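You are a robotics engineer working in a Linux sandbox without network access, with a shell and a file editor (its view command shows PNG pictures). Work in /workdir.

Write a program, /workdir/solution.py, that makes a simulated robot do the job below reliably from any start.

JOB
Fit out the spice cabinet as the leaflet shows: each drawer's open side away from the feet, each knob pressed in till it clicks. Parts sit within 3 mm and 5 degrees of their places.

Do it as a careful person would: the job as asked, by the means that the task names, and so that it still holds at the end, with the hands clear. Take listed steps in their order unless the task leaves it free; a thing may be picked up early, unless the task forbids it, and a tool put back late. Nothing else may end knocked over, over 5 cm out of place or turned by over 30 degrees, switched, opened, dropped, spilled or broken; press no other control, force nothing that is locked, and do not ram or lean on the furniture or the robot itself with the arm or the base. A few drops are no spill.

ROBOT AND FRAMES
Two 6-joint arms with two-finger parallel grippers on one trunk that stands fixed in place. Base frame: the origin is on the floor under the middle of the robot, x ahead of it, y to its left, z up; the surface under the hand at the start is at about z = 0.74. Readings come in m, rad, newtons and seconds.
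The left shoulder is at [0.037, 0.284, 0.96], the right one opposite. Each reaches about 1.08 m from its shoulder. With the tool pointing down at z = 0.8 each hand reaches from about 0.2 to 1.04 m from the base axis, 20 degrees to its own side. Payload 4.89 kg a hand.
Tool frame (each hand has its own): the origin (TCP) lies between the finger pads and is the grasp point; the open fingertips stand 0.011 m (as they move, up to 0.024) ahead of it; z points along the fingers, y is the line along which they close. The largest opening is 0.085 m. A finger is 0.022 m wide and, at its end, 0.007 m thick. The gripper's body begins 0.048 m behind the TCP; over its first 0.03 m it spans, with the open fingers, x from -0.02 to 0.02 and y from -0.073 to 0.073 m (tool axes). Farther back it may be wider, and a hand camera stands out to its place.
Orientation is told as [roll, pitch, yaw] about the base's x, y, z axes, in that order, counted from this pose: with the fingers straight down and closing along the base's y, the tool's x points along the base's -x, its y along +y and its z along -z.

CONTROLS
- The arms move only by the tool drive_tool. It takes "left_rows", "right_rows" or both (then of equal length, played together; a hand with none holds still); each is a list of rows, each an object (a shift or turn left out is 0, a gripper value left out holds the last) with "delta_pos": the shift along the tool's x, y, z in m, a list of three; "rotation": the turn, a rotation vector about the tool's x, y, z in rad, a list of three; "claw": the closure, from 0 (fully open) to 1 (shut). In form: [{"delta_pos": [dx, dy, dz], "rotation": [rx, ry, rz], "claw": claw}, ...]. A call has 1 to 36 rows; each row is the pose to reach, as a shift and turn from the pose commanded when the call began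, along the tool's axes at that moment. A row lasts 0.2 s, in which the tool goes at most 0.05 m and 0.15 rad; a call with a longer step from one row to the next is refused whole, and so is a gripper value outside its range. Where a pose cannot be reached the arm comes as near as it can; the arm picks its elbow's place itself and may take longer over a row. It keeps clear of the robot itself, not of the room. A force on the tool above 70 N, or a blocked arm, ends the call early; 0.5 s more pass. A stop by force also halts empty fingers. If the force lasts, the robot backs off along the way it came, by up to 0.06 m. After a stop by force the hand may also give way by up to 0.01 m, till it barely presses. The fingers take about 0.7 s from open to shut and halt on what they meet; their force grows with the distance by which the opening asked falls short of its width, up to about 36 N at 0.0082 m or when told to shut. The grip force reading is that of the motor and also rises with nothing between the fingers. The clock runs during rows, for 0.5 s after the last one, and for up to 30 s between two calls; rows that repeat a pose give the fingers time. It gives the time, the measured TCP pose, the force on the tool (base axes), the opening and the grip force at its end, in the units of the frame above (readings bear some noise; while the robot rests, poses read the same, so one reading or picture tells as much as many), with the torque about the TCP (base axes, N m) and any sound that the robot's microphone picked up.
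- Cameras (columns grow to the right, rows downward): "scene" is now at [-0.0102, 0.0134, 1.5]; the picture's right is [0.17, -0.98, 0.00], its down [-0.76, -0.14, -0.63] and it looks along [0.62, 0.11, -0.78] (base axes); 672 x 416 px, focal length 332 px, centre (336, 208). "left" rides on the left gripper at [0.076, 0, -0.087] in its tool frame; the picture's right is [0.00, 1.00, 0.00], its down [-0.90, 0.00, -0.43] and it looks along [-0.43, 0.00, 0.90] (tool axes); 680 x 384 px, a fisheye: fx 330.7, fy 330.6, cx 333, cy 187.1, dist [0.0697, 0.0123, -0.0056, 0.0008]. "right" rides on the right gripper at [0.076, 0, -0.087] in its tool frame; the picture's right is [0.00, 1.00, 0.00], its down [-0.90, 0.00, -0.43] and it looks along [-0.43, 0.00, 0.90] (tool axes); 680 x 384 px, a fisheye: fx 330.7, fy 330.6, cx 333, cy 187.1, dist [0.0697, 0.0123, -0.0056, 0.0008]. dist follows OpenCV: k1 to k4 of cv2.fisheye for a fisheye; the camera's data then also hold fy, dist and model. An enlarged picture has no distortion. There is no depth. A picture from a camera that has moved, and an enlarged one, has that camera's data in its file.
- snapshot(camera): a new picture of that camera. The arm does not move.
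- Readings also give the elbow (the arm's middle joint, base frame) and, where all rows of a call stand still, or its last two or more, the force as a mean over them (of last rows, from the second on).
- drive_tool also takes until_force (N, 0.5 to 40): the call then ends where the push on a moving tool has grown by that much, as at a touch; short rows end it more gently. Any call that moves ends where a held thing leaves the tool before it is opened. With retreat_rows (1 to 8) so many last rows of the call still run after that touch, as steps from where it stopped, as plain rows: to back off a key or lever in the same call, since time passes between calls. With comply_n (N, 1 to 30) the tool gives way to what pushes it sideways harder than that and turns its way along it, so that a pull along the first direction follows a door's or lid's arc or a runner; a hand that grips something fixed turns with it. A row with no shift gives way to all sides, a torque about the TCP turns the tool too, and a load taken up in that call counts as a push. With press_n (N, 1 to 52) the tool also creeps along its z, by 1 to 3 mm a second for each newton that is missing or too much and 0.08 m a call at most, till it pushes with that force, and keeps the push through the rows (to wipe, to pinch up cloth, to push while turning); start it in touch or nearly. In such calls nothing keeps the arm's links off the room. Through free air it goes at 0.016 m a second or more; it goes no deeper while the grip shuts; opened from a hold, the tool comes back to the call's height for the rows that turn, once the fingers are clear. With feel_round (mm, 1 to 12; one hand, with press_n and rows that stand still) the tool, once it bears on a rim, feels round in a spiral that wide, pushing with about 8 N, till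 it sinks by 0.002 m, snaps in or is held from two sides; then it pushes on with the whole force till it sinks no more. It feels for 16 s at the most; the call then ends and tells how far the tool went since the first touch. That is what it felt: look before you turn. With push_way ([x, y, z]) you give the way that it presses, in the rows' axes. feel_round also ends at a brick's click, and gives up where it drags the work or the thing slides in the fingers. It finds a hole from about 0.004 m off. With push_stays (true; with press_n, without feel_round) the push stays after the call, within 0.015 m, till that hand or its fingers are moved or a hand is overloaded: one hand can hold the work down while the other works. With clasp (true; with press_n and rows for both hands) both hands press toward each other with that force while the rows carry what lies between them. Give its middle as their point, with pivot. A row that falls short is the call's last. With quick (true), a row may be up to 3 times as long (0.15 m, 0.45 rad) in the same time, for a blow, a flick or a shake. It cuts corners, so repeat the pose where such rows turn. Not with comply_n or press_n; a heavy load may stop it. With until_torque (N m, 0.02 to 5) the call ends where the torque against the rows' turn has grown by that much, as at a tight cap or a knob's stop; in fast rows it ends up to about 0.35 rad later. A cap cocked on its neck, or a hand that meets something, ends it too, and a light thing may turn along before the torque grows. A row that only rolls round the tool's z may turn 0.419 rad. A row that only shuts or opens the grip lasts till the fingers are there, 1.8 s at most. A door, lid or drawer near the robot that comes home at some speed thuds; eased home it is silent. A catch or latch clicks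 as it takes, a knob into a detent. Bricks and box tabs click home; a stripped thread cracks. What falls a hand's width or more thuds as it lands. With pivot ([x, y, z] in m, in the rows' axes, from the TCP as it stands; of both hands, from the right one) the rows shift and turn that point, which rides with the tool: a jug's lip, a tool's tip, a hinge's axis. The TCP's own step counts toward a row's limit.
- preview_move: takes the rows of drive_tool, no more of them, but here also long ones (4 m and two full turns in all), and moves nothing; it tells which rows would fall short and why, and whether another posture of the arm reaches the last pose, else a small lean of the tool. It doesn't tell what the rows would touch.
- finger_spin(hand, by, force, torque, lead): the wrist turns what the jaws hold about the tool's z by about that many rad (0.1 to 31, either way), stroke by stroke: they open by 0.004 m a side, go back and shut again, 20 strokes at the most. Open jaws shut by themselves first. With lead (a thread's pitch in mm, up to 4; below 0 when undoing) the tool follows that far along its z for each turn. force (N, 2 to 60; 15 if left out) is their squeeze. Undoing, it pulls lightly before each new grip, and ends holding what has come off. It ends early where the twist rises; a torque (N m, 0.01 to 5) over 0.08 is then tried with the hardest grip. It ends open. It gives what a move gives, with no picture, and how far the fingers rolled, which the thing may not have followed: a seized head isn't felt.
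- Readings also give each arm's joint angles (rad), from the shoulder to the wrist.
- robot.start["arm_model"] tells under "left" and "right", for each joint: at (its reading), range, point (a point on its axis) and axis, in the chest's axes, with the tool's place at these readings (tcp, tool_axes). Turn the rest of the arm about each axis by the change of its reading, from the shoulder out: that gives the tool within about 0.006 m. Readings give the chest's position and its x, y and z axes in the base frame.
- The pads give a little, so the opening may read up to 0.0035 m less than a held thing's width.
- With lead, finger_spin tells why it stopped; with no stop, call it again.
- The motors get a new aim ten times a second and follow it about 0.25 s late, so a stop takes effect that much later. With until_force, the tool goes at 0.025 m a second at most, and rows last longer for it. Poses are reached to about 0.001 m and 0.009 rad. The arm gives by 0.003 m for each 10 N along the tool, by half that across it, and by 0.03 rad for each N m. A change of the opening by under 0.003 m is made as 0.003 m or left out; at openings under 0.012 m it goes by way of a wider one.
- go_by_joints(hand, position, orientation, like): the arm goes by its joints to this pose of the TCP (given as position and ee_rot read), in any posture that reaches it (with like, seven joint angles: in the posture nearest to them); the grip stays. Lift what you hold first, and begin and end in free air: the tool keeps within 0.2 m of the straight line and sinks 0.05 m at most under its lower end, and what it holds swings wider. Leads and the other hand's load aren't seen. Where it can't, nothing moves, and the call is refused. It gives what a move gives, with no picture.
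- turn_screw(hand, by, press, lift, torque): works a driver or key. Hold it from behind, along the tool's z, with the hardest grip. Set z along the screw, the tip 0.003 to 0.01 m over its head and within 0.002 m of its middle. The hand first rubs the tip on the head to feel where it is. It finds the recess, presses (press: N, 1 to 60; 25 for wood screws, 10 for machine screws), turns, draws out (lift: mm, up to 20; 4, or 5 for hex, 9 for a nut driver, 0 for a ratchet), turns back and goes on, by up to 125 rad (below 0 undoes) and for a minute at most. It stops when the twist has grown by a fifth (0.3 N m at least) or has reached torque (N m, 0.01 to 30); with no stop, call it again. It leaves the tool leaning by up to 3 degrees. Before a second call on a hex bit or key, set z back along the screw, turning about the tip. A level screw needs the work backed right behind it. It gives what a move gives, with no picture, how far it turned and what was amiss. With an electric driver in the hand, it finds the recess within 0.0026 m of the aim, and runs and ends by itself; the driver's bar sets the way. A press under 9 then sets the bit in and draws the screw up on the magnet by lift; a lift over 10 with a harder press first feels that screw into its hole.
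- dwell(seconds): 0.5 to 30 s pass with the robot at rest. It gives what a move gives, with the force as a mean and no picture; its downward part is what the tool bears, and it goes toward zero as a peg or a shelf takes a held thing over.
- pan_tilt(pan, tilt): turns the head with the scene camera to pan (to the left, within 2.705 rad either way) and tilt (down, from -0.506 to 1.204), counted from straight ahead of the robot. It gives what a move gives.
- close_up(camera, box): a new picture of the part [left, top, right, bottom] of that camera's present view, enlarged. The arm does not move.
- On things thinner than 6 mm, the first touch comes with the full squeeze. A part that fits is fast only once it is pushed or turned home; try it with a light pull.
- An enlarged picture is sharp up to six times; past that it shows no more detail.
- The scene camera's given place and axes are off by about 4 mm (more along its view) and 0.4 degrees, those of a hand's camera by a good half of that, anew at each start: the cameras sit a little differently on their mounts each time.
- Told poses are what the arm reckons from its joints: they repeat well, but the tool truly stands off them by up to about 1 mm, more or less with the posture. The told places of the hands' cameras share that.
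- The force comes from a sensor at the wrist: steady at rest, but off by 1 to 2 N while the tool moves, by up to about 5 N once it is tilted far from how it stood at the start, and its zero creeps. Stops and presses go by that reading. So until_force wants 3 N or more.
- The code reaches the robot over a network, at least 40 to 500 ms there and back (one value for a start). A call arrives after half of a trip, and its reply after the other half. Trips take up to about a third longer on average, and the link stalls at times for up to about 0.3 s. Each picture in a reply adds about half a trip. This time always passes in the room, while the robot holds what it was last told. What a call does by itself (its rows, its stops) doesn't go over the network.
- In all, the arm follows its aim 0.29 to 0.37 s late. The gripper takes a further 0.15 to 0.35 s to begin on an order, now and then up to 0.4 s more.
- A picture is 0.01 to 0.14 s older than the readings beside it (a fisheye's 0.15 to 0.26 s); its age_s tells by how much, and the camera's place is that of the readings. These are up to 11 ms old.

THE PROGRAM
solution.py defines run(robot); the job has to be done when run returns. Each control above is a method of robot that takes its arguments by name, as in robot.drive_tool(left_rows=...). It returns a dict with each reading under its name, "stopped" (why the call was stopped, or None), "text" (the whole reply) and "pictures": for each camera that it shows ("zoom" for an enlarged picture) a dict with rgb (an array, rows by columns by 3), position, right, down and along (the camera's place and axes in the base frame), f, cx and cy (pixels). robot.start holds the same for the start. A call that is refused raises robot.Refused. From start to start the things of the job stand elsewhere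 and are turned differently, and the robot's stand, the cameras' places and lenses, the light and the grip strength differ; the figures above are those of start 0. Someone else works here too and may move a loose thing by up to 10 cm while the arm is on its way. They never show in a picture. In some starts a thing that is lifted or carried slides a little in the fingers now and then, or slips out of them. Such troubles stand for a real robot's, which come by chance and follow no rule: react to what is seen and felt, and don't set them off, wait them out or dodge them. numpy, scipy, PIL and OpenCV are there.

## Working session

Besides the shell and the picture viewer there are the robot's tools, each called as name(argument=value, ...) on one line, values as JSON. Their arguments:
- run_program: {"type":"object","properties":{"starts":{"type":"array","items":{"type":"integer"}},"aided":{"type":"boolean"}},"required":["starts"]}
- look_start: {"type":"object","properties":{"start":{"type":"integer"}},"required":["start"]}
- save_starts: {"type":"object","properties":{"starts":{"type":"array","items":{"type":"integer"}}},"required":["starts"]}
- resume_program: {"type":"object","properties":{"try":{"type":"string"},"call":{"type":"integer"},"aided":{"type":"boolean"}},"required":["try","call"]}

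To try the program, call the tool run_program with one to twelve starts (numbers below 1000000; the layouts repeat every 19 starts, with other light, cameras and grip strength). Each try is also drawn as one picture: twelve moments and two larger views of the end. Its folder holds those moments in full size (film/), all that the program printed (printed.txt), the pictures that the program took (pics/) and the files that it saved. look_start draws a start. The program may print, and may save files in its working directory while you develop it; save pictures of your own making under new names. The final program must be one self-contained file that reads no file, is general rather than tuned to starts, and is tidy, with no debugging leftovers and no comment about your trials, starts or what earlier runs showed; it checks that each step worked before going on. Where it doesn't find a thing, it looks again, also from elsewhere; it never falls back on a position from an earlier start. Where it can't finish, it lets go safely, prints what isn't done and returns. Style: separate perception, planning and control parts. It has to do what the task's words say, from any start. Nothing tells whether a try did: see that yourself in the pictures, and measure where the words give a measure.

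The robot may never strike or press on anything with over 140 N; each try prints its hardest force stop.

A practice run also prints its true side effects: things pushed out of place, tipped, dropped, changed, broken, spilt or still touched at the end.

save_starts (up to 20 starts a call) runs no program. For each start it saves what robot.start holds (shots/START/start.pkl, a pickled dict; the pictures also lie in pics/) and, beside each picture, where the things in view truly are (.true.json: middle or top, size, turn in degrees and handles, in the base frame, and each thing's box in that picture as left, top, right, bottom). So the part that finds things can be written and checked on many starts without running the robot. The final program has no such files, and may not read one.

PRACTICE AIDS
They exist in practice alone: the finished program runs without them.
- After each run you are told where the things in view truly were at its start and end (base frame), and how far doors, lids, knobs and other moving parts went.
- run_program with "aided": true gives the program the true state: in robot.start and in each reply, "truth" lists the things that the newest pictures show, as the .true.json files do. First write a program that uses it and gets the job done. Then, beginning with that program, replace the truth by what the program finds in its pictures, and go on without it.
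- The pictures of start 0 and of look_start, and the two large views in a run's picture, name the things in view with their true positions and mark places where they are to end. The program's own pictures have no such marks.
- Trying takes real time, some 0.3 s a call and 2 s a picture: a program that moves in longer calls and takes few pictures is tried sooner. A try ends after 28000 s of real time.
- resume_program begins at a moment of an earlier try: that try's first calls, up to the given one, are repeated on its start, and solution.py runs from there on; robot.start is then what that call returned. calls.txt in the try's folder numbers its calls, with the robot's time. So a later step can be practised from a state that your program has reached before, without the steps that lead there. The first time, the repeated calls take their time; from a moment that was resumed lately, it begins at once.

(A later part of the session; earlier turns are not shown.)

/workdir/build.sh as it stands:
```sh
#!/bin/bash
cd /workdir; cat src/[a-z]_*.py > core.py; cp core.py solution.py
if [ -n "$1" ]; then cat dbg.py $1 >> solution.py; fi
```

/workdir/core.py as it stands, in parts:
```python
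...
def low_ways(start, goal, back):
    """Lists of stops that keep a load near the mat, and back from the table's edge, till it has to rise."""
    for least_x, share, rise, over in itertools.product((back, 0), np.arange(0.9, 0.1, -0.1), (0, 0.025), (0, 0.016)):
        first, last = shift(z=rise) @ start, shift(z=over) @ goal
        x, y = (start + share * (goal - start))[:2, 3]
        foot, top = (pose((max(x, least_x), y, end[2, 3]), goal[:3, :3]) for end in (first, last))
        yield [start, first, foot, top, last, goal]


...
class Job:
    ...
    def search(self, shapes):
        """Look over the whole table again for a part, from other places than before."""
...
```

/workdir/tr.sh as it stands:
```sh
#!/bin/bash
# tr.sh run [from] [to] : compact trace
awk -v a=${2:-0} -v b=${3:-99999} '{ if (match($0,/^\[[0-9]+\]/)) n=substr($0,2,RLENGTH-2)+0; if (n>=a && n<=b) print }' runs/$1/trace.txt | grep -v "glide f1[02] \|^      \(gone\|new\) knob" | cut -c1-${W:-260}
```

run_program(starts=[16,1,10,11], aided=true)

```text
start 16: the program ran to its end; ended at 1872 s after 986 calls; force stops 0; side effects: none; picture: runs/022_start16/film.png
truly, at the start (base frame, m): three-groove shelf middle [0.635, -0.325, 0.784], turned -90.0 degrees; one-groove shelf middle [0.575, -0.325, 0.784], turned -90.0 degrees; partition middle [0.495, -0.255, 0.784], turned -90.0 degrees; partition middle [0.495, -0.325, 0.784], turned -90.0 degrees; partition middle [0.495, -0.395, 0.784], turned -90.0 degrees; small spice drawer middle [0.625, 0.318, 0.787], turned -90.0 degrees; small spice drawer middle [0.625, 0.225, 0.787], turned -90.0 degrees; small spice drawer middle [0.719, 0.211, 0.783], turned 168.0 degrees; medium spice drawer middle [0.483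, 0.275, 0.787], turned -31.0 degrees; medium spice drawer middle [0.535, 0.157, 0.787], turned -74.0 degrees; long spice drawer middle [0.362, 0.239, 0.787], turned 82.0 degrees; peg knob middle [0.391, -0.068, 0.76], turned -27.0 degrees; peg knob middle [0.368, -0.272, 0.76], turned -83.0 degrees; peg knob middle [0.367, -0.109, 0.76], turned 78.0 degrees; peg knob middle [0.437, -0.302, 0.76], turned 61.0 degrees; peg knob middle [0.373, -0.326, 0.76], turned 110.0 degrees
truly, at the end (base frame, m): three-groove shelf middle [0.558, -0.049, 0.79], turned -90.0 degrees; one-groove shelf middle [0.502, -0.049, 0.79], turned -90.0 degrees; partition middle [0.531, -0.049, 0.79], turned -90.0 degrees; partition middle [0.587, -0.082, 0.79], turned -90.0 degrees; partition middle [0.587, -0.018, 0.79], turned 90.0 degrees; small spice drawer middle [0.586, -0.113, 0.795], turned -90.0 degrees; small spice drawer middle [0.587, 0.015, 0.795], turned -90.0 degrees; small spice drawer middle [0.586, -0.05, 0.795], turned -90.0 degrees; medium spice drawer middle [0.531, -0.096, 0.795], turned -90.0 degrees; medium spice drawer middle [0.531, -0.001, 0.795], turned -90.0 degrees; long spice drawer middle [0.475, -0.05, 0.795], turned -90.0 degrees; peg knob middle [0.586, -0.05, 0.841], turned 34.0 degrees; peg knob middle [0.475, -0.05, 0.841], turned -65.0 degrees; peg knob middle [0.531, -0.096, 0.841], turned -68.0 degrees; peg knob middle [0.587, 0.015, 0.841], turned -25.0 degrees; peg knob middle [0.586, -0.113, 0.841], turned 25.0 degrees
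the small drawer has slipped
the medium drawer has slipped
the long drawer has slipped
the knob has slipped
the knob has slipped
The cabinet is fitted out.

start 1: the program ran to its end; ended at 2056 s after 1063 calls; force stops 0; side effects: none; picture: runs/022_start1/film.png
truly, at the start (base frame, m): three-groove shelf middle [0.635, -0.175, 0.784], turned -90.0 degrees; one-groove shelf middle [0.575, -0.175, 0.784], turned -90.0 degrees; partition middle [0.495, -0.105, 0.784], turned -90.0 degrees; partition middle [0.495, -0.175, 0.784], turned -90.0 degrees; partition middle [0.495, -0.245, 0.784], turned -90.0 degrees; small spice drawer middle [0.625, 0.468, 0.787], turned -90.0 degrees; small spice drawer middle [0.625, 0.375, 0.787], turned -90.0 degrees; small spice drawer middle [0.698, 0.052, 0.785], turned -150.0 degrees; medium spice drawer middle [0.495, 0.384, 0.787], turned -35.0 degrees; medium spice drawer middle [0.531, 0.276, 0.787], turned -8.0 degrees; long spice drawer middle [0.391, 0.368, 0.787], turned -93.0 degrees; peg knob middle [0.384, 0.156, 0.76], turned -46.0 degrees; peg knob middle [0.372, -0.157, 0.76], turned -60.0 degrees; peg knob middle [0.367, 0.005, 0.76], turned -3.0 degrees; peg knob middle [0.367, -0.202, 0.76], turned -46.0 degrees; peg knob middle [0.41, -0.238, 0.767], turned -90.0 degrees
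truly, at the end (base frame, m): three-groove shelf middle [0.558, 0.1, 0.79], turned -90.0 degrees; one-groove shelf middle [0.502, 0.1, 0.79], turned -90.0 degrees; partition middle [0.587, 0.132, 0.79], turned -90.0 degrees; partition middle [0.53, 0.1, 0.79], turned -90.0 degrees; partition middle [0.586, 0.068, 0.79], turned -90.0 degrees; small spice drawer middle [0.586, 0.164, 0.795], turned -90.0 degrees; small spice drawer middle [0.586, 0.101, 0.795], turned -90.0 degrees; small spice drawer middle [0.586, 0.035, 0.795], turned -90.0 degrees; medium spice drawer middle [0.53, 0.052, 0.795], turned -90.0 degrees; medium spice drawer middle [0.53, 0.148, 0.795], turned -90.0 degrees; long spice drawer middle [0.474, 0.099, 0.795], turned -90.0 degrees; peg knob middle [0.586, 0.164, 0.841], turned -70.0 degrees; peg knob middle [0.474, 0.099, 0.841], turned 104.0 degrees; peg knob middle [0.586, 0.035, 0.841], turned -24.0 degrees; peg knob middle [0.586, 0.101, 0.841], turned -47.0 degrees; peg knob middle [0.53, 0.148, 0.841], turned 154.0 degrees
the small drawer has slipped
the long drawer has slipped
the knob has slipped
the knob has slipped
the knob has slipped
the fingers did not get hold of the knob
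the knob has slipped
The cabinet is fitted out.

start 10: the program ran to its end; ended at 4250 s after 1922 calls; force stops 0; side effects: sc knob4 on the floor; picture: runs/022_start10/film.png
truly, at the start (base frame, m): three-groove shelf middle [0.635, -0.325, 0.784], turned -90.0 degrees; one-groove shelf middle [0.575, -0.325, 0.784], turned -90.0 degrees; partition middle [0.495, -0.255, 0.784], turned -90.0 degrees; partition middle [0.495, -0.325, 0.784], turned -90.0 degrees; partition middle [0.495, -0.395, 0.784], turned -90.0 degrees; small spice drawer middle [0.625, 0.318, 0.787], turned -90.0 degrees; small spice drawer middle [0.606, 0.233, 0.787], turned -81.0 degrees; small spice drawer middle [0.724, -0.085, 0.78], turned -72.0 degrees; medium spice drawer middle [0.525, 0.29, 0.787], turned -90.0 degrees; medium spice drawer middle [0.378, 0.278, 0.787], turned 104.0 degrees; long spice drawer middle [0.458, 0.283, 0.787], turned 93.0 degrees; peg knob middle [0.386, -0.154, 0.76], turned -168.0 degrees; peg knob middle [0.468, -0.224, 0.76], turned 118.0 degrees; peg knob middle [0.438, -0.337, 0.76], turned -128.0 degrees; peg knob middle [0.364, -0.34, 0.76], turned 11.0 degrees; peg knob middle [0.41, -0.388, 0.767], turned -90.0 degrees
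truly, at the end (base frame, m): three-groove shelf middle [0.558, -0.05, 0.79], turned -90.0 degrees; one-groove shelf middle [0.502, -0.05, 0.79], turned -90.0 degrees; partition middle [0.586, -0.018, 0.79], turned 90.0 degrees; partition middle [0.53, -0.05, 0.79], turned 90.0 degrees; partition middle [0.586, -0.082, 0.79], turned -90.0 degrees; small spice drawer middle [0.586, 0.014, 0.795], turned -90.0 degrees; small spice drawer middle [0.586, -0.113, 0.795], turned -90.0 degrees; small spice drawer middle [0.586, -0.051, 0.795], turned -90.0 degrees; medium spice drawer middle [0.529, -0.002, 0.795], turned -90.0 degrees; medium spice drawer middle [0.53, -0.097, 0.795], turned -90.0 degrees; long spice drawer middle [0.474, -0.05, 0.795], turned -90.0 degrees; peg knob middle [0.53, -0.097, 0.841], turned -91.0 degrees; peg knob middle [0.529, -0.002, 0.841], turned -95.0 degrees; peg knob middle [0.586, -0.051, 0.841], turned -177.0 degrees; peg knob middle [0.586, -0.113, 0.841], turned -47.0 degrees; peg knob middle [0.178, -0.589, 0.015], turned -55.0 degrees
the small drawer has slipped
the knob has slipped
the knob has slipped
the knob stands proud
the right camera can't get there
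the left camera can't get there
the knob is not where it was seen
the right camera can't get there
the left camera can't get there
the right arm has no clear way
the left camera can't get there
the right camera can't get there
the knob is not where it was seen
the knob is not where it was seen
the knob is not where it was seen
Not fitted: 1 x knob

start 11: the program ran to its end; ended at 1898 s after 1011 calls; force stops 0; side effects: none; picture: runs/022_start11/film.png
truly, at the start (base frame, m): three-groove shelf middle [0.635, -0.275, 0.784], turned -90.0 degrees; one-groove shelf middle [0.575, -0.275, 0.784], turned -90.0 degrees; partition middle [0.495, -0.205, 0.784], turned -90.0 degrees; partition middle [0.495, -0.275, 0.784], turned -90.0 degrees; partition middle [0.495, -0.345, 0.784], turned -90.0 degrees; small spice drawer middle [0.625, 0.368, 0.787], turned -90.0 degrees; small spice drawer middle [0.625, 0.275, 0.787], turned -90.0 degrees; small spice drawer middle [0.686, 0.183, 0.787], turned -103.0 degrees; medium spice drawer middle [0.515, 0.327, 0.787], turned -163.0 degrees; medium spice drawer middle [0.564, 0.19, 0.787], turned 15.0 degrees; long spice drawer middle [0.367, 0.13, 0.787], turned 80.0 degrees; peg knob middle [0.437, -0.29, 0.76], turned 65.0 degrees; peg knob middle [0.372, -0.155, 0.76], turned -147.0 degrees; peg knob middle [0.372, -0.095, 0.76], turned -161.0 degrees; peg knob middle [0.45, -0.238, 0.76], turned -59.0 degrees; peg knob middle [0.365, -0.305, 0.76], turned -44.0 degrees
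truly, at the end (base frame, m): three-groove shelf middle [0.562, 0.003, 0.79], turned -92.0 degrees; one-groove shelf middle [0.506, 0.004, 0.79], turned -92.0 degrees; partition middle [0.589, -0.03, 0.79], turned -92.0 degrees; partition middle [0.534, 0.003, 0.79], turned -92.0 degrees; partition middle [0.591, 0.034, 0.79], turned 88.0 degrees; small spice drawer middle [0.591, 0.066, 0.795], turned -92.0 degrees; small spice drawer middle [0.588, -0.062, 0.795], turned -91.0 degrees; small spice drawer middle [0.59, 0.002, 0.795], turned -92.0 degrees; medium spice drawer middle [0.533, -0.045, 0.795], turned -92.0 degrees; medium spice drawer middle [0.536, 0.052, 0.795], turned -92.0 degrees; long spice drawer middle [0.477, 0.004, 0.795], turned -92.0 degrees; peg knob middle [0.477, 0.004, 0.841], turned -45.0 degrees; peg knob middle [0.536, 0.052, 0.841], turned -92.0 degrees; peg knob middle [0.591, 0.066, 0.841], turned -26.0 degrees; peg knob middle [0.59, 0.002, 0.841], turned -18.0 degrees; peg knob middle [0.533, -0.045, 0.841], turned 40.0 degrees
the small drawer has slipped
the small drawer has slipped
the medium drawer has slipped
the medium drawer has slipped
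the knob has slipped
the knob has slipped
the knob has slipped
the knob has slipped
The cabinet is fitted out.
```

```bash
cd /workdir; W=190 ./tr.sh 022_start10 560 1100 | grep -v "align\|  update\|inspect\|feel True\|heard: snap\|glide f35" | cut -c1-190 | head -120
```

```text
[561]    taken gap20.7 refit [-0.0,0.1,-0.1][0.2,-1.1,0.1] off [0.2,0.0,-0.1][0.0,-0.2,0.0]
[567]    in_hand [1.0,-0.9,-0.7][-1.1,0.7,1.1] knob [585.0,-113.0,863.0] tilt1.8 b0.77 ~peg knob e[-1.3,0.8,-0.4] tilt1 dyaw108.8 ['0.74', '0.76', '0.81']
[582]    pressed 0.2
[584] ATTEMPT knob [585.0,16.0,855.1] cpu114
[589]  refine True knob [390.0,-524.0,748.0] tilt76.1 b0.73
[589]  take right c6.9 w21 pick47(cam+0.7) place30 rel1.5
[595]    taken gap20.4 refit [-0.4,-1.1,0.2][0.8,-0.0,-0.1] off [-0.1,0.0,-0.5][0.0,0.1,0.0]
[601]    in_hand [-0.4,-1.0,0.1][-0.2,0.7,0.1] knob [585.0,18.0,864.0] tilt0.4 b0.93 ['0.91', '0.93', '0.94']
[616]    pressed 0.4
[619] ATTEMPT knob [586.1,-48.8,855.1] cpu120
[624]  refine True knob [438.0,-342.0,760.0] tilt93.1 b0.86 ~peg knob e[-0.9,0.4,-0.5] tilt93 dyaw9.6
[624]  take right c4.3 w27 pick13(cam+0.2) place13 rel0.0
[629]    taken gap21.6 refit [-0.4,-0.5,0.0][-0.4,0.3,0.1] off [-0.0,0.0,-0.2][0.0,0.1,0.0]
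[631]    in_hand [-6.8,-0.4,2.6][0.1,11.3,17.3] knob [579.0,-324.0,781.0] tilt80.9 b0.40 ~peg knob e[-1.3,0.8,-3.4] tilt80 dyaw145.3 ['0.40']
[635]    put down knob [579.0,-330.0,757.0] tilt93.2 b1.00
[635] ATTEMPT knob [586.1,-48.8,855.1] cpu122
[639]  refine True knob [584.0,-329.0,759.0] tilt94.3 b0.89 ~peg knob e[-0.3,0.4,-0.5] tilt93 dyaw3.7
[639]  take right c2.9 w21 pick49(cam+0.8) place45 rel3.0
[646]    taken gap20.7 refit [-0.7,0.4,-0.1][-1.1,-0.7,-0.0] off [-0.2,0.0,-0.3][0.0,-0.2,0.0]
[652]    in_hand [-1.1,-0.8,1.0][-0.7,0.3,0.7] knob [587.0,-47.0,864.0] tilt1.0 b0.87 ~peg knob e[0.2,1.6,-0.4] tilt0 dyaw131.0 ['0.87', '0.43', '0.90']
[668]    pressed 0.5
[671] ATTEMPT knob [528.8,-97.3,855.2] cpu126
[676]  refine True knob [381.0,-151.0,760.0] tilt93.3 b0.91 ~peg knob e[-0.9,0.4,0.3] tilt93 dyaw170.6
[676]  take right c0.1 w21 pick12(cam+0.2) place12 rel0.0
[683]    taken gap20.7 refit [-0.0,-0.4,-0.8][-0.2,0.8,0.0] off [-0.2,-0.0,-0.5][0.0,-0.2,0.0]
[683]    will drop at row 11 of 14
[685]    ! drive_tool TEST the held thing left the tool ['TEST the held thing left the tool'] t6.9 after lift-off ['[575.0,-330.0,807.0]']
[685] MISHAP in put_down the knob has slipped
[685]  UNLOAD
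[688]  LOOK_ROUND [579.0,-330.0,790.0]
[712]    UNKNOWN peg knob [521.0,-301.0,764.0] tilt 154 yaw 145.0
[712] ATTEMPT knob [528.8,-97.3,855.2] cpu155
[717]  refine True knob [520.0,-307.0,749.0] tilt24.6 b0.76 ~peg knob e[-0.5,-6.3,-14.6] tilt154 dyaw-142.0
[717]  take right c3.3 w21 pick5(cam+0.1) place30 rel0.0
[724]    taken gap20.4 refit [-0.2,0.2,0.1][-0.0,-0.0,0.0] off [-0.4,0.0,-0.4][0.0,0.1,0.0]
[730]    in_hand [-2.6,-0.4,-3.3][2.5,-22.7,2.8] knob [532.0,-97.0,865.0] tilt23.0 b0.60 ~peg knob e[2.4,0.0,-15.0] tilt176 dyaw-138.0 ['0.60', '0.69', '0.24']
[735]    in_hand [0.8,0.3,0.5][-2.3,7.7,-2.2] knob [528.0,-97.0,864.0] tilt8.3 b0.81 ~peg knob e[-4.4,1.9,-15.6] tilt158 dyaw-138.9 ['0.81', '0.44', '0.24']
[740]    in_hand [0.1,0.1,0.3][-0.7,0.4,-0.7] knob [529.0,-97.0,863.0] tilt0.9 b0.88 ~peg knob e[-2.6,0.7,-16.0] tilt167 dyaw-138.8 ['0.88', '0.44', '0.14']
[756]    pressed 8.5
[759]    glide f40 left [1.4,0.2,20.7] F [0.7 0.3 2. ]
[760]    pressed 8.7
[760] MISHAP in finish the knob stands proud
[762]  LOOK_ROUND [529.0,-97.0,855.0]
[786] ATTEMPT knob [528.8,-97.2,855.2] cpu188
[791]  refine True knob [528.0,-97.0,849.0] tilt178.8 b0.78 ~peg knob e[0.1,-0.1,-0.2] tilt180 dyaw-15.0
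[791]  take right c7.4 w21 pick59(cam+0.9) place27 rel2.0
[798]    taken gap20.7 refit [0.6,-0.8,-0.2][0.2,0.4,0.0] off [0.2,0.0,-0.4][0.0,0.1,0.0]
[801]    in_hand [-0.7,0.3,-0.4][-0.4,1.8,-0.7] knob [579.0,-330.0,785.0] tilt94.6 b0.90 ~peg knob e[-0.5,0.1,-0.8] tilt94 dyaw-0.9 ['0.90']
[805]    put down knob [579.0,-329.0,761.0] tilt93.1 b1.00
[805] ATTEMPT knob [528.8,-97.2,855.2] cpu189
[809]  refine True knob [576.0,-328.0,758.0] tilt75.0 b0.94 ~peg knob e[-0.7,0.5,-0.1] tilt76 dyaw-175.9
[809]  take right c1.6 w21 pick30(cam-0.5) place45 rel1.5
[816]    taken gap20.7 refit [-0.5,0.9,-1.0][-0.3,-0.3,0.0] off [-0.8,0.0,0.0][0.0,0.0,0.0]
[822]    in_hand [-0.9,-0.3,-2.3][1.6,-1.0,1.7] knob [531.0,-97.0,865.0] tilt2.4 b0.84 ~peg knob e[-0.7,0.6,-0.4] tilt4 dyaw-178.8 ['0.84', '0.81', '0.83']
[827]    in_hand [0.1,-0.1,-0.1][-0.5,0.1,-0.5] knob [529.0,-98.0,864.0] tilt0.7 b0.86 ~peg knob e[-1.1,0.5,-0.4] tilt1 dyaw-178.7 ['0.86', '0.86', '0.82']
[843]    pressed 0.4
[845] ATTEMPT knob [529.3,-0.7,855.1] cpu192
[849]  refine True knob [468.0,-219.0,759.0] tilt94.6 b0.88 ~peg knob e[-0.7,-0.5,-1.1] tilt93 dyaw169.9
[849]  take right c0.1 w21 pick5(cam-0.1) place3 rel0.0
[854]    taken gap20.7 refit [0.5,0.1,0.0][1.0,0.6,0.4] off [0.2,0.0,-0.2][0.0,-0.1,0.0]
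[856]    in_hand [-0.9,-0.2,-0.0][-0.0,0.5,-0.4] knob [579.0,-330.0,784.0] tilt92.5 b0.83 ~peg knob e[0.1,-0.3,-1.8] tilt93 dyaw172.8 ['0.83']
[858]    glide f4 left [-0.0,0.3,0.8] F [0.9 0.9 1.2]
[860]    put down knob [578.0,-329.0,758.0] tilt93.0 b1.00
[860] ATTEMPT knob [529.3,-0.7,855.1] cpu194
[864]  refine True knob [577.0,-328.0,760.0] tilt94.1 b0.87 ~peg knob e[-0.8,-0.4,-0.4] tilt93 dyaw173.5
[864]  take right c4.2 w21 pick34(cam-0.6) place60 rel3.0
[870]    taken gap20.7 refit [1.9,0.0,-0.9][0.0,0.4,-0.2] off [-0.3,-0.0,-0.3][-0.0,-0.1,-0.0]
[876]    in_hand [0.9,0.3,-1.4][-0.1,-0.2,-0.1] knob [530.0,-1.0,865.0] tilt0.2 b0.80 ~peg knob e[-0.1,0.8,-1.0] tilt1 dyaw66.4 ['0.77', '1.00', '0.74']
[891]    pressed 0.4
[895] ATTEMPT knob [473.1,-49.1,855.1] cpu197
[895]  SEARCH
[913]  LOOK_ROUND [531.0,-114.0,792.0]
[937] ATTEMPT knob [473.1,-49.1,855.1] cpu213
[937]  SEARCH
[955]  LOOK_ROUND [531.0,55.0,792.0]
[980] ATTEMPT knob [473.1,-49.1,855.1] cpu266
[980]  SEARCH
[998]  LOOK_ROUND [531.0,81.0,792.0]
[1023] ATTEMPT knob [473.1,-49.1,855.1] cpu324
[1023]  SEARCH
[1041]  LOOK_ROUND [531.0,-107.0,792.0]
[1065] ATTEMPT knob [473.1,-49.1,855.1] cpu333
[1065]  SEARCH
[1084]  LOOK_ROUND [531.0,-156.0,792.0]
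```

```bash
cd /workdir; W=200 ./tr.sh 022_start10 500 562 | grep -v "align\|  update\|feel True" | cut -c1-200; grep "new knob" runs/022_start10/trace.txt | head -8 | cut -c1-120
```

```text
[510]    pressed 0.0
[513]    inspect long drawer [473.0,-49.0,795.0] tilt0.0 b0.98 ~long spice d e[-0.6,0.7,-0.0] tilt0 dyaw0.4 [-0.4,0.5,-0.0][0.0,0.0,0.3]
[513] ATTEMPT knob [585.2,-113.4,855.1] cpu93
[517]  refine True knob [409.0,-388.0,766.0] tilt1.1 b0.82 ~peg knob e[-0.6,-0.9,-1.0] tilt0 dyaw-21.1
[517]  take right c0.5 w21 pick16(cam-0.3) place15 rel0.0
[523]    taken gap20.7 refit [-0.5,0.9,-0.4][-0.3,-0.7,0.0] off [-0.1,0.0,0.5][-0.0,-0.0,0.0]
[523]    will drop at row 8 of 55
[525]    ! drive_tool TEST the held thing left the tool ['heard: thud', 'TEST the held thing left the tool'] t6.4 after lift-off ['[437.0,-355.0,847.0]']
[525] MISHAP in insert the knob has slipped
[525]  UNLOAD
[528]  LOOK_ROUND [430.0,-354.0,821.0]
[552] ATTEMPT knob [584.8,-113.2,855.1] cpu110
[556]  refine True knob [366.0,-336.0,759.0] tilt93.5 b0.92 ~peg knob e[-1.4,-0.4,-0.5] tilt93 dyaw10.6
[556]  take right c3.1 w21 pick49(cam+0.7) place45 rel3.0
[561]    taken gap20.7 refit [-0.0,0.1,-0.1][0.2,-1.1,0.1] off [0.2,0.0,-0.1][0.0,-0.2,0.0]
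      new knob [407.0,-389.0,764.0] tilt14.1 b0.72 ~peg knob e[-2.6,-0.7,-3.3] tilt0 dyaw54.8 
      new knob [439.0,-338.0,759.0] tilt98.2 b0.71 ~peg knob e[-0.9,1.1,-1.3] tilt93 dyaw11.5 
      new knob [383.0,-150.0,761.0] tilt96.4 b0.80 ~peg knob e[-2.0,0.3,1.3] tilt93 dyaw173.0 
      new knob [469.0,-221.0,760.0] tilt98.0 b0.66 ~peg knob e[-2.0,1.1,-0.5] tilt93 dyaw170.1 
      new knob [362.0,-336.0,757.0] tilt93.1 b0.83 ~peg knob e[-2.4,0.8,-2.9] tilt93 dyaw11.5 
      new knob [389.0,-516.0,756.0] tilt11.8 b0.71
      new knob [391.0,-518.0,750.0] tilt55.8 b0.75 
      new knob [371.0,-150.0,758.0] tilt71.1 b0.81 ~peg knob e[-14.4,0.2,-1.8] tilt93 dyaw133.1 
```

```bash
cd /workdir; python3 - <<'E'
import glob,re
for f in sorted(glob.glob('runs/0[12]*/trace.txt')):
    L=open(f).read().split('\n')
    for i,l in enumerate(L):
        if 'MISHAP' in l and 'knob has slipped' in l:
            prev=[x for x in L[max(0,i-3):i] if '!' in x]
            take=[x for x in L[:i] if 'refine' in x][-1]
            car=[x for x in L if 'bearings' in x]
            new=[]
            for x in L[i:]:
                if 'ATTEMPT' in x: break
                if 'new knob' in x or 'UNKNOWN' in x: new.append(re.search(r'\[[\d.,-]+\] ?tilt ?[\d]+',x[6:]).group(0))
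            lr=[x for x in L[i:i+8] if 'LOOK_ROUND' in x]
            print(f[5:-10],'TEST' if prev and 'TEST' in prev[-1] else 'real',re.search(r't[\d.]+ after',prev[-1]).group(0) if prev else '','car',car[0].split()[2][:12] if car else '','from',take.split()[4],'at',lr[0].split()[-1] if lr else '',new[-2:])
E
```

```text
019_start5 real t3.1 after car [479.5,0.1,8 from [391.0,-331.0,761.0] at [407.0,-301.0,814.0] ['[382.0,-293.0,760.0] tilt96', '[333.0,-85.0,758.0] tilt45']
020_start13 real t2.9 after car [529.2,99.4, from [359.0,21.0,759.0] at [391.0,-75.0,788.0] ['[360.0,-24.0,758.0] tilt75']
020_start17 real t4.0 after car [579.5,49.8, from [628.0,-232.0,759.0] at [611.0,-183.0,784.0] ['[614.0,-176.0,765.0] tilt155']
022_start1 TEST t6.7 after car [530.6,99.2, from [410.0,-238.0,766.0] at [539.0,-53.0,864.0] ['[556.0,-88.0,765.0] tilt152']
022_start1 TEST t5.5 after car [530.6,99.2, from [373.0,-158.0,759.0] at [529.0,-175.0,786.0] ['[498.0,-182.0,765.0] tilt153']
022_start1 TEST t5.3 after car [530.6,99.2, from [555.0,-87.0,764.0] at [561.0,-101.0,792.0] ['[525.0,-89.0,758.0] tilt72']
022_start1 TEST t4.8 after car [530.6,99.2, from [501.0,-201.0,758.0] at [525.0,-195.0,787.0] ['[500.0,-259.0,758.0] tilt71']
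022_start10 TEST t6.4 after car [529.5,-49.7 from [409.0,-388.0,766.0] at [430.0,-354.0,821.0] ['[391.0,-525.0,749.0] tilt75', '[381.0,-150.0,758.0] tilt95']
022_start10 TEST t6.9 after car [529.5,-49.7 from [381.0,-151.0,760.0] at [579.0,-330.0,790.0] ['[520.0,-304.0,758.0] tilt17', '[521.0,-301.0,764.0] tilt 154']
022_start11 TEST t7.1 after car [530.5,-0.1, from [365.0,-310.0,759.0] at [428.0,-257.0,814.0] ['[426.0,-259.0,761.0] tilt35', '[441.0,-289.0,759.0] tilt88']
022_start11 TEST t7.1 after car [530.5,-0.1, from [456.0,-240.0,758.0] at [556.0,-273.0,786.0] ['[554.0,-268.0,758.0] tilt74']
022_start11 TEST t6.2 after car [530.5,-0.1, from [368.0,-155.0,759.0] at [581.0,-280.0,786.0] ['[548.0,-257.0,759.0] tilt73']
022_start11 TEST t6.0 after car [530.5,-0.1, from [443.0,-289.0,759.0] at [520.0,-283.0,787.0] ['[578.0,-283.0,758.0] tilt72']
022_start16 TEST t7.9 after car [530.1,-50.0 from [367.0,-109.0,759.0] at [417.0,-225.0,800.0] ['[417.0,-229.0,769.0] tilt73']
022_start16 TEST t5.5 after car [530.1,-50.0 from [368.0,-272.0,760.0] at [511.0,-311.0,786.0] ['[467.0,-298.0,760.0] tilt92']
```

```bash
cd /workdir; sed -i 's/np.arange(0.9, 0.1, -0.1), (0, 0.025), (0, 0.016))/np.arange(0.9, 0.1, -0.1), (0, 0.012, 0.025), (0, 0.016))/' src/f_planning.py; ./build.sh; awk 'length>120{print FILENAME": "FNR": "length}' src/*.py; python3 - <<'E'
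import ast,re,collections
s=open('core.py').read(); t=ast.parse(s)
names=collections.Counter(re.findall(r'[A-Za-z_]\w*',s))
for n in ast.walk(t):
    if isinstance(n,(ast.FunctionDef,ast.ClassDef)) and names[n.name]<2: print('unused',n.name)
    if isinstance(n,ast.Name) and isinstance(n.ctx,ast.Store) and names[n.id]<2: print('unused var',n.id)
    if isinstance(n,ast.Attribute) and isinstance(n.ctx,ast.Store) and names[n.attr]<2: print('unused attr',n.attr)
    if isinstance(n,ast.FunctionDef):
        used={x.id for x in ast.walk(n) if isinstance(x,ast.Name) and isinstance(x.ctx,ast.Load)}
        for a in n.args.args:
            if a.arg not in used and a.arg!='self': print('unused arg',n.name,a.arg)
        for x in ast.walk(n):
            if isinstance(x,ast.Name) and isinstance(x.ctx,ast.Store) and x.id not in used and x.id!='_': print('unused local',n.name,x.id)
E
cat src/a_geometry.py | head -40
```

```text
src/c_perception.py: 173: 125
src/c_perception.py: 377: 122
src/d_scene.py: 23: 122
src/d_scene.py: 27: 122
src/d_scene.py: 132: 121
src/d_scene.py: 160: 123
src/d_scene.py: 192: 121
src/d_scene.py: 288: 122
src/d_scene.py: 302: 121
src/d_scene.py: 329: 124
src/d_scene.py: 513: 127
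src/d_scene.py: 523: 123
src/d_scene.py: 554: 125
src/f_planning.py: 53: 125
src/f_planning.py: 74: 124
src/f_planning.py: 88: 123
src/f_planning.py: 117: 123
src/f_planning.py: 148: 122
src/f_planning.py: 189: 123
src/f_planning.py: 201: 125
src/f_planning.py: 213: 128
src/g_control.py: 62: 121
src/h_job.py: 81: 121
src/h_job.py: 107: 125
src/h_job.py: 173: 124
src/h_job.py: 201: 125
src/h_job.py: 229: 122
src/h_job.py: 239: 121
src/h_job.py: 456: 130
"""Fit out the spice cabinet: shelves, partitions, drawers and knobs, in the leaflet's order.

The file has five parts: geometry and part models, perception, planning, control, and the job.
Poses are 4 x 4 matrices; lengths are in metres unless they are multiplied by MM.
"""
import itertools

import cv2
import numpy as np
from scipy.spatial.transform import Rotation

# ======================================================================================
# Geometry
# ======================================================================================

MM = 0.001
DEG = np.pi / 180
UP = np.array([0.0, 0.0, 1.0])
HANDS = ("left", "right")


def pose(position=(0, 0, 0), axes=None):
    matrix = np.eye(4)
    matrix[:3, 3] = position
    if axes is not None:
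        matrix[:3, :3] = axes
    return matrix


def shift(x=0.0, y=0.0, z=0.0):
    return pose((x, y, z))


def turn(x=0.0, y=0.0, z=0.0):
    """A pose that only turns, by a rotation vector."""
    return pose(axes=Rotation.from_rotvec([x, y, z]).as_matrix())


def inverse(frame):
    return np.linalg.inv(frame)
```

```bash
cd /workdir; cat src/b_models.py
```

```text
# ======================================================================================
# Models of the parts and of the hand (sizes in millimetres)
# ======================================================================================

TABLE_HEIGHT = 0.74
MAT_THICKNESS = 9 * MM
CARCASS_DEPTH = 76 * MM
GROOVE_PLACES = (-32, 0, 32)
OTHER, RED, WOOD, BLUE, WHITE, GREY, DARK = range(7)


def box_edges(corners, bevel, faces="xXyYzZ"):
    """Edges of a box that border one of the named faces (capitals are the high sides)."""
    edges = []
    for (first, high1), (second, high2) in itertools.combinations(
            itertools.product(range(3), (0, 1)), 2):
        named = ("xX", "yY", "zZ")[first][high1] in faces or ("xX", "yY", "zZ")[second][high2] in faces
        if first == second or not named:
            continue
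        ends = corners.copy()
        ends[:, first], ends[:, second] = corners[high1, first], corners[high2, second]
        edges.append((ends[0], ends[1], np.eye(3)[first] * (2 * high1 - 1),
                      np.eye(3)[second] * (2 * high2 - 1), bevel * MM))
    return edges


def top_outline(corners_xy, height, bevel):
    """Edges of a level face along a path that has the face on its left."""
    points = np.array([(x, y, height) for x, y in corners_xy], float) * MM
    return [(start, end, UP, unit(np.cross(end - start, UP)), bevel * MM)
            for start, end in zip(points, points[1:])]


def notched(start, end, notches, width, depth):
    """Path from start toward end with notches to its left, at offsets from its middle."""
    start, end = np.array(start, float), np.array(end, float)
    along = unit(end - start)
    left = np.array([-along[1], along[0]])
    path = [start]
    for offset in sorted(notches):
        middle = (start + end) / 2 + offset * along
        path += [middle + side * along * width / 2 + deep * left * depth
                 for side, deep in ((-1, 0), (-1, 1), (1, 1), (1, 0))]
    return path


def ring(radius, height, count, outward=1):
    """Short edges round a circle in a level face."""
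    angles = np.linspace(0, 2 * np.pi, count + 1)[::outward]
    return top_outline(np.c_[np.cos(angles), np.sin(angles)] * radius, height, 0.0)


class Shape:
    """A rigid thing made of coloured boxes, with the edges that show in a picture."""

    def __init__(self, name, blocks, edges, spacing, spins=(0,), walls=None):
        self.name = name
        self.boxes = np.array([corners for corners, _ in blocks])
        self.walls = self.boxes if walls is None else np.array(walls)
        self.cores = self.boxes
        self.colour = blocks[0][1]
        self.spins = [turn(z=spin * DEG) for spin in spins]
        self.corners = np.concatenate([box_corners(corners) for corners in self.boxes])
        self.middle = (self.corners.min(0) + self.corners.max(0)) / 2
        self.radius = np.linalg.norm(self.corners - self.middle, axis=1).max()
        self._sample_surface(blocks, spacing * MM)
        self._sample_edges(edges, spacing * MM / 3)

    def _sample_surface(self, blocks, spacing):
        rows = []
        for (corners, colour), axis, high in itertools.product(blocks, range(3), (0, 1)):
            size = corners[1] - corners[0]
            counts = np.maximum(np.round(size / spacing), 1).astype(int)
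            counts[axis] = 1
            cells = (np.indices(counts).reshape(3, -1).T + 0.5) / counts
            cells[:, axis] = high
            normal = np.eye(3)[axis] * (2 * high - 1)
            area = np.prod(np.delete(size / counts, axis))
            rows += [(*point, *normal, area, colour) for point in corners[0] + cells * size
                     if box_distance(point + 0.1 * MM * normal, self.boxes) > 0]
        rows = np.array(rows)
        self.points, self.normals = rows[:, :3], rows[:, 3:6]
        self.areas, self.colours = rows[:, 6], rows[:, 7].astype(int)

    def _sample_edges(self, edges, spacing):
        rows = []
        for start, end, first, second, bevel in edges:
            length = np.linalg.norm(end - start)
            count = max(1, int(round(length / spacing)))
            margin = min(1.5 * MM, 0.3 * length) / length
            for share in margin + (1 - 2 * margin) * (np.arange(count) + 0.5) / count:
                axis_point = start + share * (end - start) - bevel * (first + second)
                rows.append((*axis_point, *unit(end - start), *first, *second, bevel))
        self.edges = np.array(rows).reshape(-1, 13)

    def hides(self, eye, points):
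        return sight_blocked(eye, points, self.walls)

    def outline(self, eye):
        """Edge points seen from the eye, their directions and how unsharp each one is."""
        centres, directions, first, second, bevel = np.split(self.edges, [3, 6, 9, 12], axis=1)
        sight = unit(eye - centres)
        faces_seen = ((first * sight).sum(1) > 0).astype(int) + ((second * sight).sum(1) > 0)
        between = unit(first + second)
        grazing = unit(np.cross(directions, sight))
        grazing *= np.sign((grazing * between).sum(1))[:, None]
        crease = (faces_seen == 2)[:, None]
        points = centres + bevel * np.where(crease, between, grazing)
        lifted = centres + bevel * (first + second) + 0.2 * MM * between
        seen = (faces_seen > 0) & ~self.hides(eye, lifted)
        return points[seen], directions[seen], (bevel * np.where(crease, 0.5, 0.1))[seen, 0]


class Knob(Shape):
    """A turned knob; its origin is under the collar and z runs from the peg to the head."""

    PROFILE = np.array([(0, -8), (2, -8), (2.9, -7), (2.9, 0), (7.5, 0), (7.5, 2), (4.9, 5.2),
                        (5.5, 8.2), (10.5, 11.4), (10.5, 19.1), (9.1, 20.2), (5.2, 21.6),
                        (0, 22.1)]) * MM
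    GRIP_HEIGHT = 15.3 * MM

    def __init__(self):
        super().__init__("knob", [(box((-10, 10), (-10, 10), (0, 22)), WHITE),
                                  (box((-3, 3), (-3, 3), (-8, 0)), WOOD)], [], 4)
        self.cores = np.array([box((-7.4, 7.4), (-7.4, 7.4), (11.4, 19.1)), box((-5.6, 5.6), (-5.6, 5.6), (0, 2))])
        steps = np.diff(self.PROFILE, axis=0)
        self.slopes = unit(steps[:, ::-1] * [1, -1])
        self.corners = np.concatenate([self._circle(*vertex, 12) for vertex in self.PROFILE[[1, 4, 8, 9, 11]]])
        rows = []
        for start, step, slope in zip(self.PROFILE, steps, self.slopes):
            bands = int(np.ceil(np.linalg.norm(step) / (3 * MM)))
            for radius, height in start + step * (np.arange(bands)[:, None] + 0.5) / bands:
                count = max(4, int(radius / (0.8 * MM)))
                area = 2 * np.pi * radius * np.linalg.norm(step) / (bands * count)
                rows += [(*point, *normal, area, WHITE if height >= 0 else WOOD) for point, normal
                         in zip(self._circle(radius, height, count), self._circle(*slope, count))]
        rows = np.array(rows)
        self.points, self.normals = rows[:, :3], rows[:, 3:6]
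        self.areas, self.colours = rows[:, 6], rows[:, 7].astype(int)

    @staticmethod
    def _circle(radius, height, count, start=0.0):
        angles = start + np.arange(count) * 2 * np.pi / count
        return np.c_[radius * np.cos(angles), radius * np.sin(angles), np.full(count, height)]

    def hides(self, eye, points):
        heights = self.PROFILE[1:, 1] + np.arange(len(self.PROFILE) - 1) * 1e-9
        marched = points[..., None, :] + (unit(eye - points)[..., None, :]
                                          * np.arange(1, 26, 2)[:, None] * MM)
        allowed = np.interp(marched[..., 2], heights, self.PROFILE[1:, 0], left=0, right=0)
        return (np.hypot(marched[..., 0], marched[..., 1]) < allowed - 0.05 * MM).any(-1)

    def outline(self, eye):
        bearing, distance = np.arctan2(eye[1], eye[0]), np.hypot(eye[0], eye[1])
        points, directions = [], []
        for start, end, (outward, upward) in zip(self.PROFILE, self.PROFILE[1:], self.slopes):
            count = int(np.linalg.norm(end - start) / (0.7 * MM))
            cosine = (start[0] - upward * (eye[2] - start[1]) / max(outward, 1e-6)) / distance
            if abs(cosine) < 1 and count:
                for angle in bearing + np.array([-1, 1]) * np.arccos(cosine):
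                    low, high = self._circle(*start, 1, angle), self._circle(*end, 1, angle)
                    points.append(low + (high - low) * (np.arange(count)[:, None] + 1) / (count + 1))
                    directions.append(np.repeat(unit(high - low), count, axis=0))
        for vertex, before, after in zip(self.PROFILE[1:-1], self.slopes, self.slopes[1:]):
            if before[0] * after[1] - before[1] * after[0] > 0:
                count = int(vertex[0] / (0.2 * MM))
                circle = self._circle(*vertex, count)
                facing = [(self._circle(*slope, count) * (eye - circle)).sum(1) > 0
                          for slope in (before, after)]
                rim = circle[facing[0] != facing[1]]
                points.append(rim)
                directions.append(unit(np.cross(UP, rim)))
        points, directions = np.concatenate(points), np.concatenate(directions)
        seen = ~self.hides(eye, points)
        return points[seen], directions[seen], np.zeros(seen.sum())


def make_carcass():
    """Origin in the middle of the rim; x runs from the feet to the cornice."""
    blocks = [box((-91, 91), (-106, 106), (-76, -70)), box((-91, -79), (-106, 106), (-70, 0)),
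              box((79, 91), (-106, 106), (-70, 0)), box((-79, 79), (93, 106), (-70, 0)),
              box((-79, 79), (-106, -93), (-70, 0)), box((91, 105), (-117, 117), (-76, 10)),
              box((-103, -91), (74, 98), (-72, -2)), box((-103, -91), (-98, -74), (-72, -2))]
    inside = (notched((79, 93), (79, -93), (-32, 32), 6.8, 3)
              + notched((79, -93), (-79, -93), (-28, 28), 10.8, 4) + [(-79, -93)]
              + notched((-79, 93), (79, 93), (-28, 28), 10.8, 4) + [(79, 93)])
    outside = [(90, 106), (-91, 106), (-91, -106), (90, -106)]
    edges = top_outline(inside, 0, 0.5) + top_outline(outside, 0, 0.5)
    walls = [corners - [[0, 0, 0], [0, 0, 0.3 * MM]] for corners in blocks]
    return Shape("carcass", [(corners, RED) for corners in blocks], edges, 14,
                 spins=(0, 90, 180, 270), walls=walls)


def make_shelf(name, toward_cornice, toward_feet):
    """Origin in the middle; x runs through the thickness, toward the cornice."""
    solid = box((-5, 5), (-96.6, 96.6), (-35, 35))
    path = (notched((5, -96.6), (5, 96.6), toward_cornice, 6.8, 3) + [(5, 96.6)]
            + notched((-5, 96.6), (-5, -96.6), toward_feet, 6.8, 3) + [(-5, -96.6), (5, -96.6)])
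    edges = top_outline(path, 35, 0.5)
    edges += [edge for edge in box_edges(solid, 0.5, "zyY") if min(edge[0][2], edge[1][2]) < 0]
    for face, grooves in ((1, toward_cornice), (-1, toward_feet)):
        for middle, side in itertools.product(grooves, (-1, 1)):
            ends = np.array([(5 * face, middle + 3.4 * side, z) for z in (-35, 35)]) * MM
            edges.append((*ends, np.array([face, 0, 0]), np.array([0, -side, 0]), 0.3 * MM))
    shelf = Shape(name, [(solid, RED)], edges, 9, spins=(0, 180), walls=[solid - [[0, 0, 0], [0, 0, 0.3 * MM]]])
    shelf.grooves = np.array([np.isin(GROOVE_PLACES, grooves) for grooves in (toward_cornice, toward_feet)])
    return shelf


def make_partition():
    solid = box((-25.6, 25.6), (-3, 3), (-35, 35))
    return Shape("partition", [(solid, RED)], box_edges(solid, 1.3), 6)


def make_drawer(name, width):
    """Origin at the knob's hole in the front; x points to the open side."""
    half = width / 2
    front = box((-25.4, 25.4), (-half - 1.8, half + 1.8), (-9, 0))
    body = box((-22.4, 22.4), (-half, half), (-77, -9))
    sides = [box((-22.4, 22.4), (side * (half - 4), side * half), (-77, -9)) for side in (-1, 1)]
    back = box((-22.4, 22.4), (-half, half), (-77, -72))
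    bottom = box((-22.4, -18.4), (-half, half), (-77, -9))
    edges = box_edges(front, 1.1) + ring(3.4, -0.3, 14, outward=-1)
    for start, end, first, second, _ in box_edges(body, 0):
        if min(start[2], end[2]) < -10 * MM:
            edges.append((start, end, first, second, (0.4 if start[2] != end[2] else 3.0) * MM))
    across, ahead = np.eye(3)[1], np.eye(3)[0]
    for side in (-1, 1):
        ends = np.array([(22.4, side * (half - 4), z) for z in (-72, -9)]) * MM
        edges.append((*ends, ahead, -side * across, 0.4 * MM))
    edges.append((*np.array([(22.4, side * (half - 4), -72) for side in (-1, 1)]) * MM,
                  ahead, UP, 0.4 * MM))
    return Shape(name, [(front, BLUE), (body, WOOD)], edges, 8 + width / 40,
                 spins=(0, 180, 90, 270) if width < 70 else (0, 180),
                 walls=[front - [[0, 0, 0], [0, 0, 0.5 * MM]], back, bottom] + sides)


def make_slab(name, colour, size, spacing):
    """A plain board with its origin in the middle of its top face."""
    solid = box((-size[0] / 2, size[0] / 2), (-size[1] / 2, size[1] / 2), (-size[2], 0))
    return Shape(name, [(solid, colour)], box_edges(solid, 0.2, "Z"), spacing)


CARCASS = make_carcass()
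LOWER_SHELF = make_shelf("one-groove shelf", (0,), ())
UPPER_SHELF = make_shelf("three-groove shelf", (-32, 32), (0,))
PARTITION = make_partition()
SMALL_DRAWER = make_drawer("small drawer", 56.8)
MEDIUM_DRAWER = make_drawer("medium drawer", 88.8)
LONG_DRAWER = make_drawer("long drawer", 184.8)
KNOB = Knob()
MAT = make_slab("mat", GREY, (330, 840, 9), 40)
RACK = make_slab("rack", WOOD, (22, 265, 10), 10)
LEAFLET = make_slab("leaflet", WHITE, (297, 420, 3), 25)
LEAFLET_ON_STAND = shift(z=5.5 * MM) @ turn(y=-61 * DEG) @ shift(148.5 * MM)
SHELVES = (LOWER_SHELF, UPPER_SHELF)
BOARDS = SHELVES + (PARTITION,)
DRAWERS = (SMALL_DRAWER, MEDIUM_DRAWER, LONG_DRAWER)
KIT = {LOWER_SHELF: 1, UPPER_SHELF: 1, PARTITION: 3, LONG_DRAWER: 1, MEDIUM_DRAWER: 2, SMALL_DRAWER: 3, KNOB: 6}

# How each part usually rests on a level top, and the ways in which it can be laid there, the best one first.
USUAL = {shape: turn(y=93 * DEG) if shape is KNOB else np.eye(4) for shape in KIT}
RESTS = {shape: [np.eye(4), turn(x=np.pi / 2), turn(x=-np.pi / 2), turn(y=np.pi / 2), turn(y=-np.pi / 2), turn(x=np.pi)]
         for shape in KIT}
RESTS[PARTITION] = [turn(x=np.pi / 2), turn(y=np.pi / 2), np.eye(4)]
RESTS[KNOB] = [USUAL[KNOB], turn(y=106 * DEG), np.eye(4), turn(y=np.pi)]

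# The blocks on the mat that keep a board standing, in that board's frame.
HOLDERS = {shape: Shape("holder", [(box(*spans(side), (-35, -24)), WOOD) for side in (-1, 1)], [], 20)
           for shape, spans in ((LOWER_SHELF, lambda side: ((-13, 13), (side * 65, side * 76))),
                                (UPPER_SHELF, lambda side: ((-13, 13), (side * 65, side * 76))),
                                (PARTITION, lambda side: ((side * 10, side * 22), (-11, 11))))}

# The leaflet's layout, in the carcass's frame.
SHELF_PLACES = [(LOWER_SHELF, shift(-28 * MM, 0, -35 * MM)), (UPPER_SHELF, shift(28 * MM, 0, -35 * MM))]
PARTITION_PLACES = [(PARTITION, shift(x * MM, y * MM, -35 * MM)) for x, y in ((0, 0), (56, -32), (56, 32))]
DRAWER_PLACES = [(shape, shift(x * MM, y * MM, 9 * MM)) for shape, x, y in (
    (SMALL_DRAWER, 56, -64), (SMALL_DRAWER, 56, 64), (SMALL_DRAWER, 56, 0),
    (MEDIUM_DRAWER, 0, -48), (MEDIUM_DRAWER, 0, 48), (LONG_DRAWER, -56, 0))]

FULL_OPENING = 0.085
POINTING_DOWN = turn(y=np.pi)
CAMERA_ON_TOOL = pose((0.076, 0, -0.087), np.array([(0, 1, 0), (-0.9028, 0, -0.43), (-0.43, 0, 0.9028)]).T)


def fingertip(gap):
    """How far the fingertips stand ahead of the TCP; the fingers swing forward as they shut."""
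    return min(0.024, np.sqrt(0.0571 ** 2 - (0.0376 - (FULL_OPENING - gap) / 2) ** 2) - 0.032)


def finger_boxes(gap):
    """Boxes round the pads, fingers and knuckles, in the tool's frame."""
    inner, tip = gap / 2 / MM, fingertip(gap) / MM
    return np.array([box((-wide, wide), (side * (inner + near), side * (inner + far)), (tip - back, tip - front))
                     for side in (-1, 1) for wide, near, far, front, back in (
                         (11.5, 0, 7, 0, 38), (11.5, 0, 14, 5, 45), (20, -2, 33, 40, 62), (20, -20, 50, 58, 110))])


def hand_spheres(gap):
    """Spheres that cover the hand, in the tool's frame: x, y, z, radius, and 1 on the pads."""
    inner, tip = gap / 2 / MM, fingertip(gap) / MM
    spheres = []
    for side in (-1, 1):
        spheres += [(x, side * (inner + y), tip, 0, 1) for x in (-10.5, -5, 0, 5, 10.5) for y in (0, 6.5)]
        spheres += [(x, side * (inner + 3.3), tip - z, 3.3, 1) for x in (-8.3, 0, 8.3) for z in (3.3, 10, 18, 26, 34)]
        spheres += [(x, side * (inner + 9.5), tip - z, 4.2, 1) for x in (-7.5, 0, 7.5) for z in (10, 18, 27, 36)]
        knuckle = np.array([inner + 25, tip - 50])
        elbow = np.array([55 + 0.25 * inner, -67 - 0.62 * inner])
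        joint, root = np.array([inner + 8, tip - 46]), np.array([13, -77])
        for share in (0, 0.33, 0.67, 1):
            y, z = knuckle + share * (elbow - knuckle)
            spheres += [(x, side * y, z, 8.5, 0) for x in (-7, 7)]
        for share in (0, 0.3, 0.6):
            y, z = joint + share * (root - joint)
            spheres += [(x, side * y, z, 7, 0) for x in (-13.5, 0, 13.5)]
        spheres += [(0, side * 12, -69, 21, 0), (0, side * 26, -84, 20, 0)]
        spheres += [(x, side * 9, z, 13, 0) for x, z in ((-49, -89), (-49, -107), (76, -95), (84, -91), (86, -102))]
    spheres += [(0, 0, z, 41, 0) for z in (-118, -145, -172, -200)] + [(50, 0, -115, 12, 0), (65, 0, -108, 12, 0)]
    return np.array(spheres) * [MM, MM, MM, MM, 1]
```

```bash
cd /workdir; awk 'length>120{print FILENAME":"FNR":"$0}' src/*.py | sed 's/src\/\(.\)_[a-z]*.py/\1/'
```

```text
c:173:        self.strength = np.linalg.norm(trust * (sample(self.offsets + half_step) - sample(self.offsets - half_step)), axis=2)
c:377:    for lines, tries, scale in ((100, 8, 1), (50, 10, 0.7), (25, 14, 0.5), (25, 10, 0.35), (12, 20, 0.2), (12, 20, 0.12)):
d:23:        rough = colour_search(CARCASS, frames, [view], [], (MAT_LEVEL, MAT_LEVEL), spreads((12, 12, 0), (0, 0, 10)))[0][0]
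d:27:            found.append((support(CARCASS, frame, [view]), colour_scores(CARCASS, frame[None], [view], merits)[0], frame))
d:132:    return sum((2 * EdgeProbe(view, thing.shape, thing.frame, 1.2 * MM, things).agreement() - 1).sum() for view in views)
d:160:                signs[row, column] += np.clip(np.log(slopes[zone].max() / (3 * np.quantile(plain, 0.9) + 0.01)), -0.7, 0.7)
d:192:                                                   if other.distance(thing.middle) < thing.shape.radius + slack], axis=0)
d:288:        shares = np.sort(((other.view.project(ends)[0] - start) * (end - start)).sum(-1) / np.square(end - start).sum(-1))
d:302:    shown = sum(np.square(edges.merits(points, unit(spans), 1.5 * MM).mean(1)) * ~edges.view.hidden(points[:, 3], things)
d:329:    directions, first, second = (edges[:, column:column + 3] @ np.swapaxes(frames[:, :3, :3], 1, 2) for column in (3, 6, 9))
d:513:                        thing = polished(Thing(shape, frame), seeing, self.things(), spreads(1.5, 3 if shape is KNOB else 1.5))
d:523:        found = sum(thing.shape in shapes for thing in self.fitted + [part for part in self.loose if part.belief > belief])
d:554:            seeds = [(whole, width, view, pixel) for view in views for pixel, width, whole in self.unexplained(view, colour)]
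f:53:    for least_x, share, rise, over in itertools.product((back, 0), np.arange(0.9, 0.1, -0.1), (0, 0.012, 0.025), (0, 0.016)):
f:74:        first, last = (pose(RANDOM.uniform((-0.08, -0.05, 0), (0.03, 0.05, 0.15))) @ end @ shift(z=-RANDOM.uniform(0, 0.05))
f:88:                                and carcass.distance(apply(stops[2] @ load.frame, load.shape.corners)).min() > 0.04), ways)
f:117:            costs.append(8 * lean + 20 * farther + (0 if spin is None else 3 * abs(np.angle(np.exp(1j * (angle - spin))))))
f:148:    tools = np.array([pose(point + fingertip(0) * UP) @ turn(z=spin * DEG) @ POINTING_DOWN for spin in range(0, 360, 45)])
f:189:                 for beyond, offsets, cost in ((5.5, (-4.5, 0, 4.5), 0), (5.5, (-7, 7), 2), (2.5, (-7, -4, 0, 4, 7), 3.5))]
f:201:                Grips(shape, 70, [((0, along, 0), z, 3 + abs(along) / 50) for along in (0, -40, 40, -75, 75)], 4, through=x)]
f:213:        grips += [Grips(shape, 2 * half + 3.6, [((ahead, 0, -4.5), y, 0.3 + 0.04 * abs(ahead)) for ahead in (0, -13, 13)], 8.5),
g:62:            if self.load is not None and ("left the tool" in self.reply["text"] or self.gap < 0.5 * self.transfer.width):
h:81:        self.scene.fixtures = find_fixtures(self.scene.carcass, self.head.picture(rough[:3, 3] + [0.05, 0, 0], 1.05), [])
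h:107:        frame = calibrate(views, pose(frame[:3, 3]) @ turn(z=heading(frame)), spreads(10, (0.05, 0.05, 2)), spreads(3, 0.25))
h:173:                part = Thing(seat.shape, fit(seat.shape, seat.frame, views, spreads((1, 1, 0.1), (0.2, 0.2, 0.5)), screens))
h:201:            return (8 if plan is None else plan[1].cost) + 15 * (1 - part.belief) + 5 * self.tries_at(part) - 12 * in_the_way
h:229:        arm.load = Thing(shape, shift(off[0, 3], 0, off[2, 3]) @ turn(y=rotation_vector(off)[1]) @ inverse(transfer.grip))
h:239:        """Find where the load sits in the hand; return the correction that a thing near it gives for the hand's pose."""
h:456:        missing = [f"{count - fitted.count(shape)} x {shape.name}" for shape, count in KIT.items() if fitted.count(shape) < count]
```

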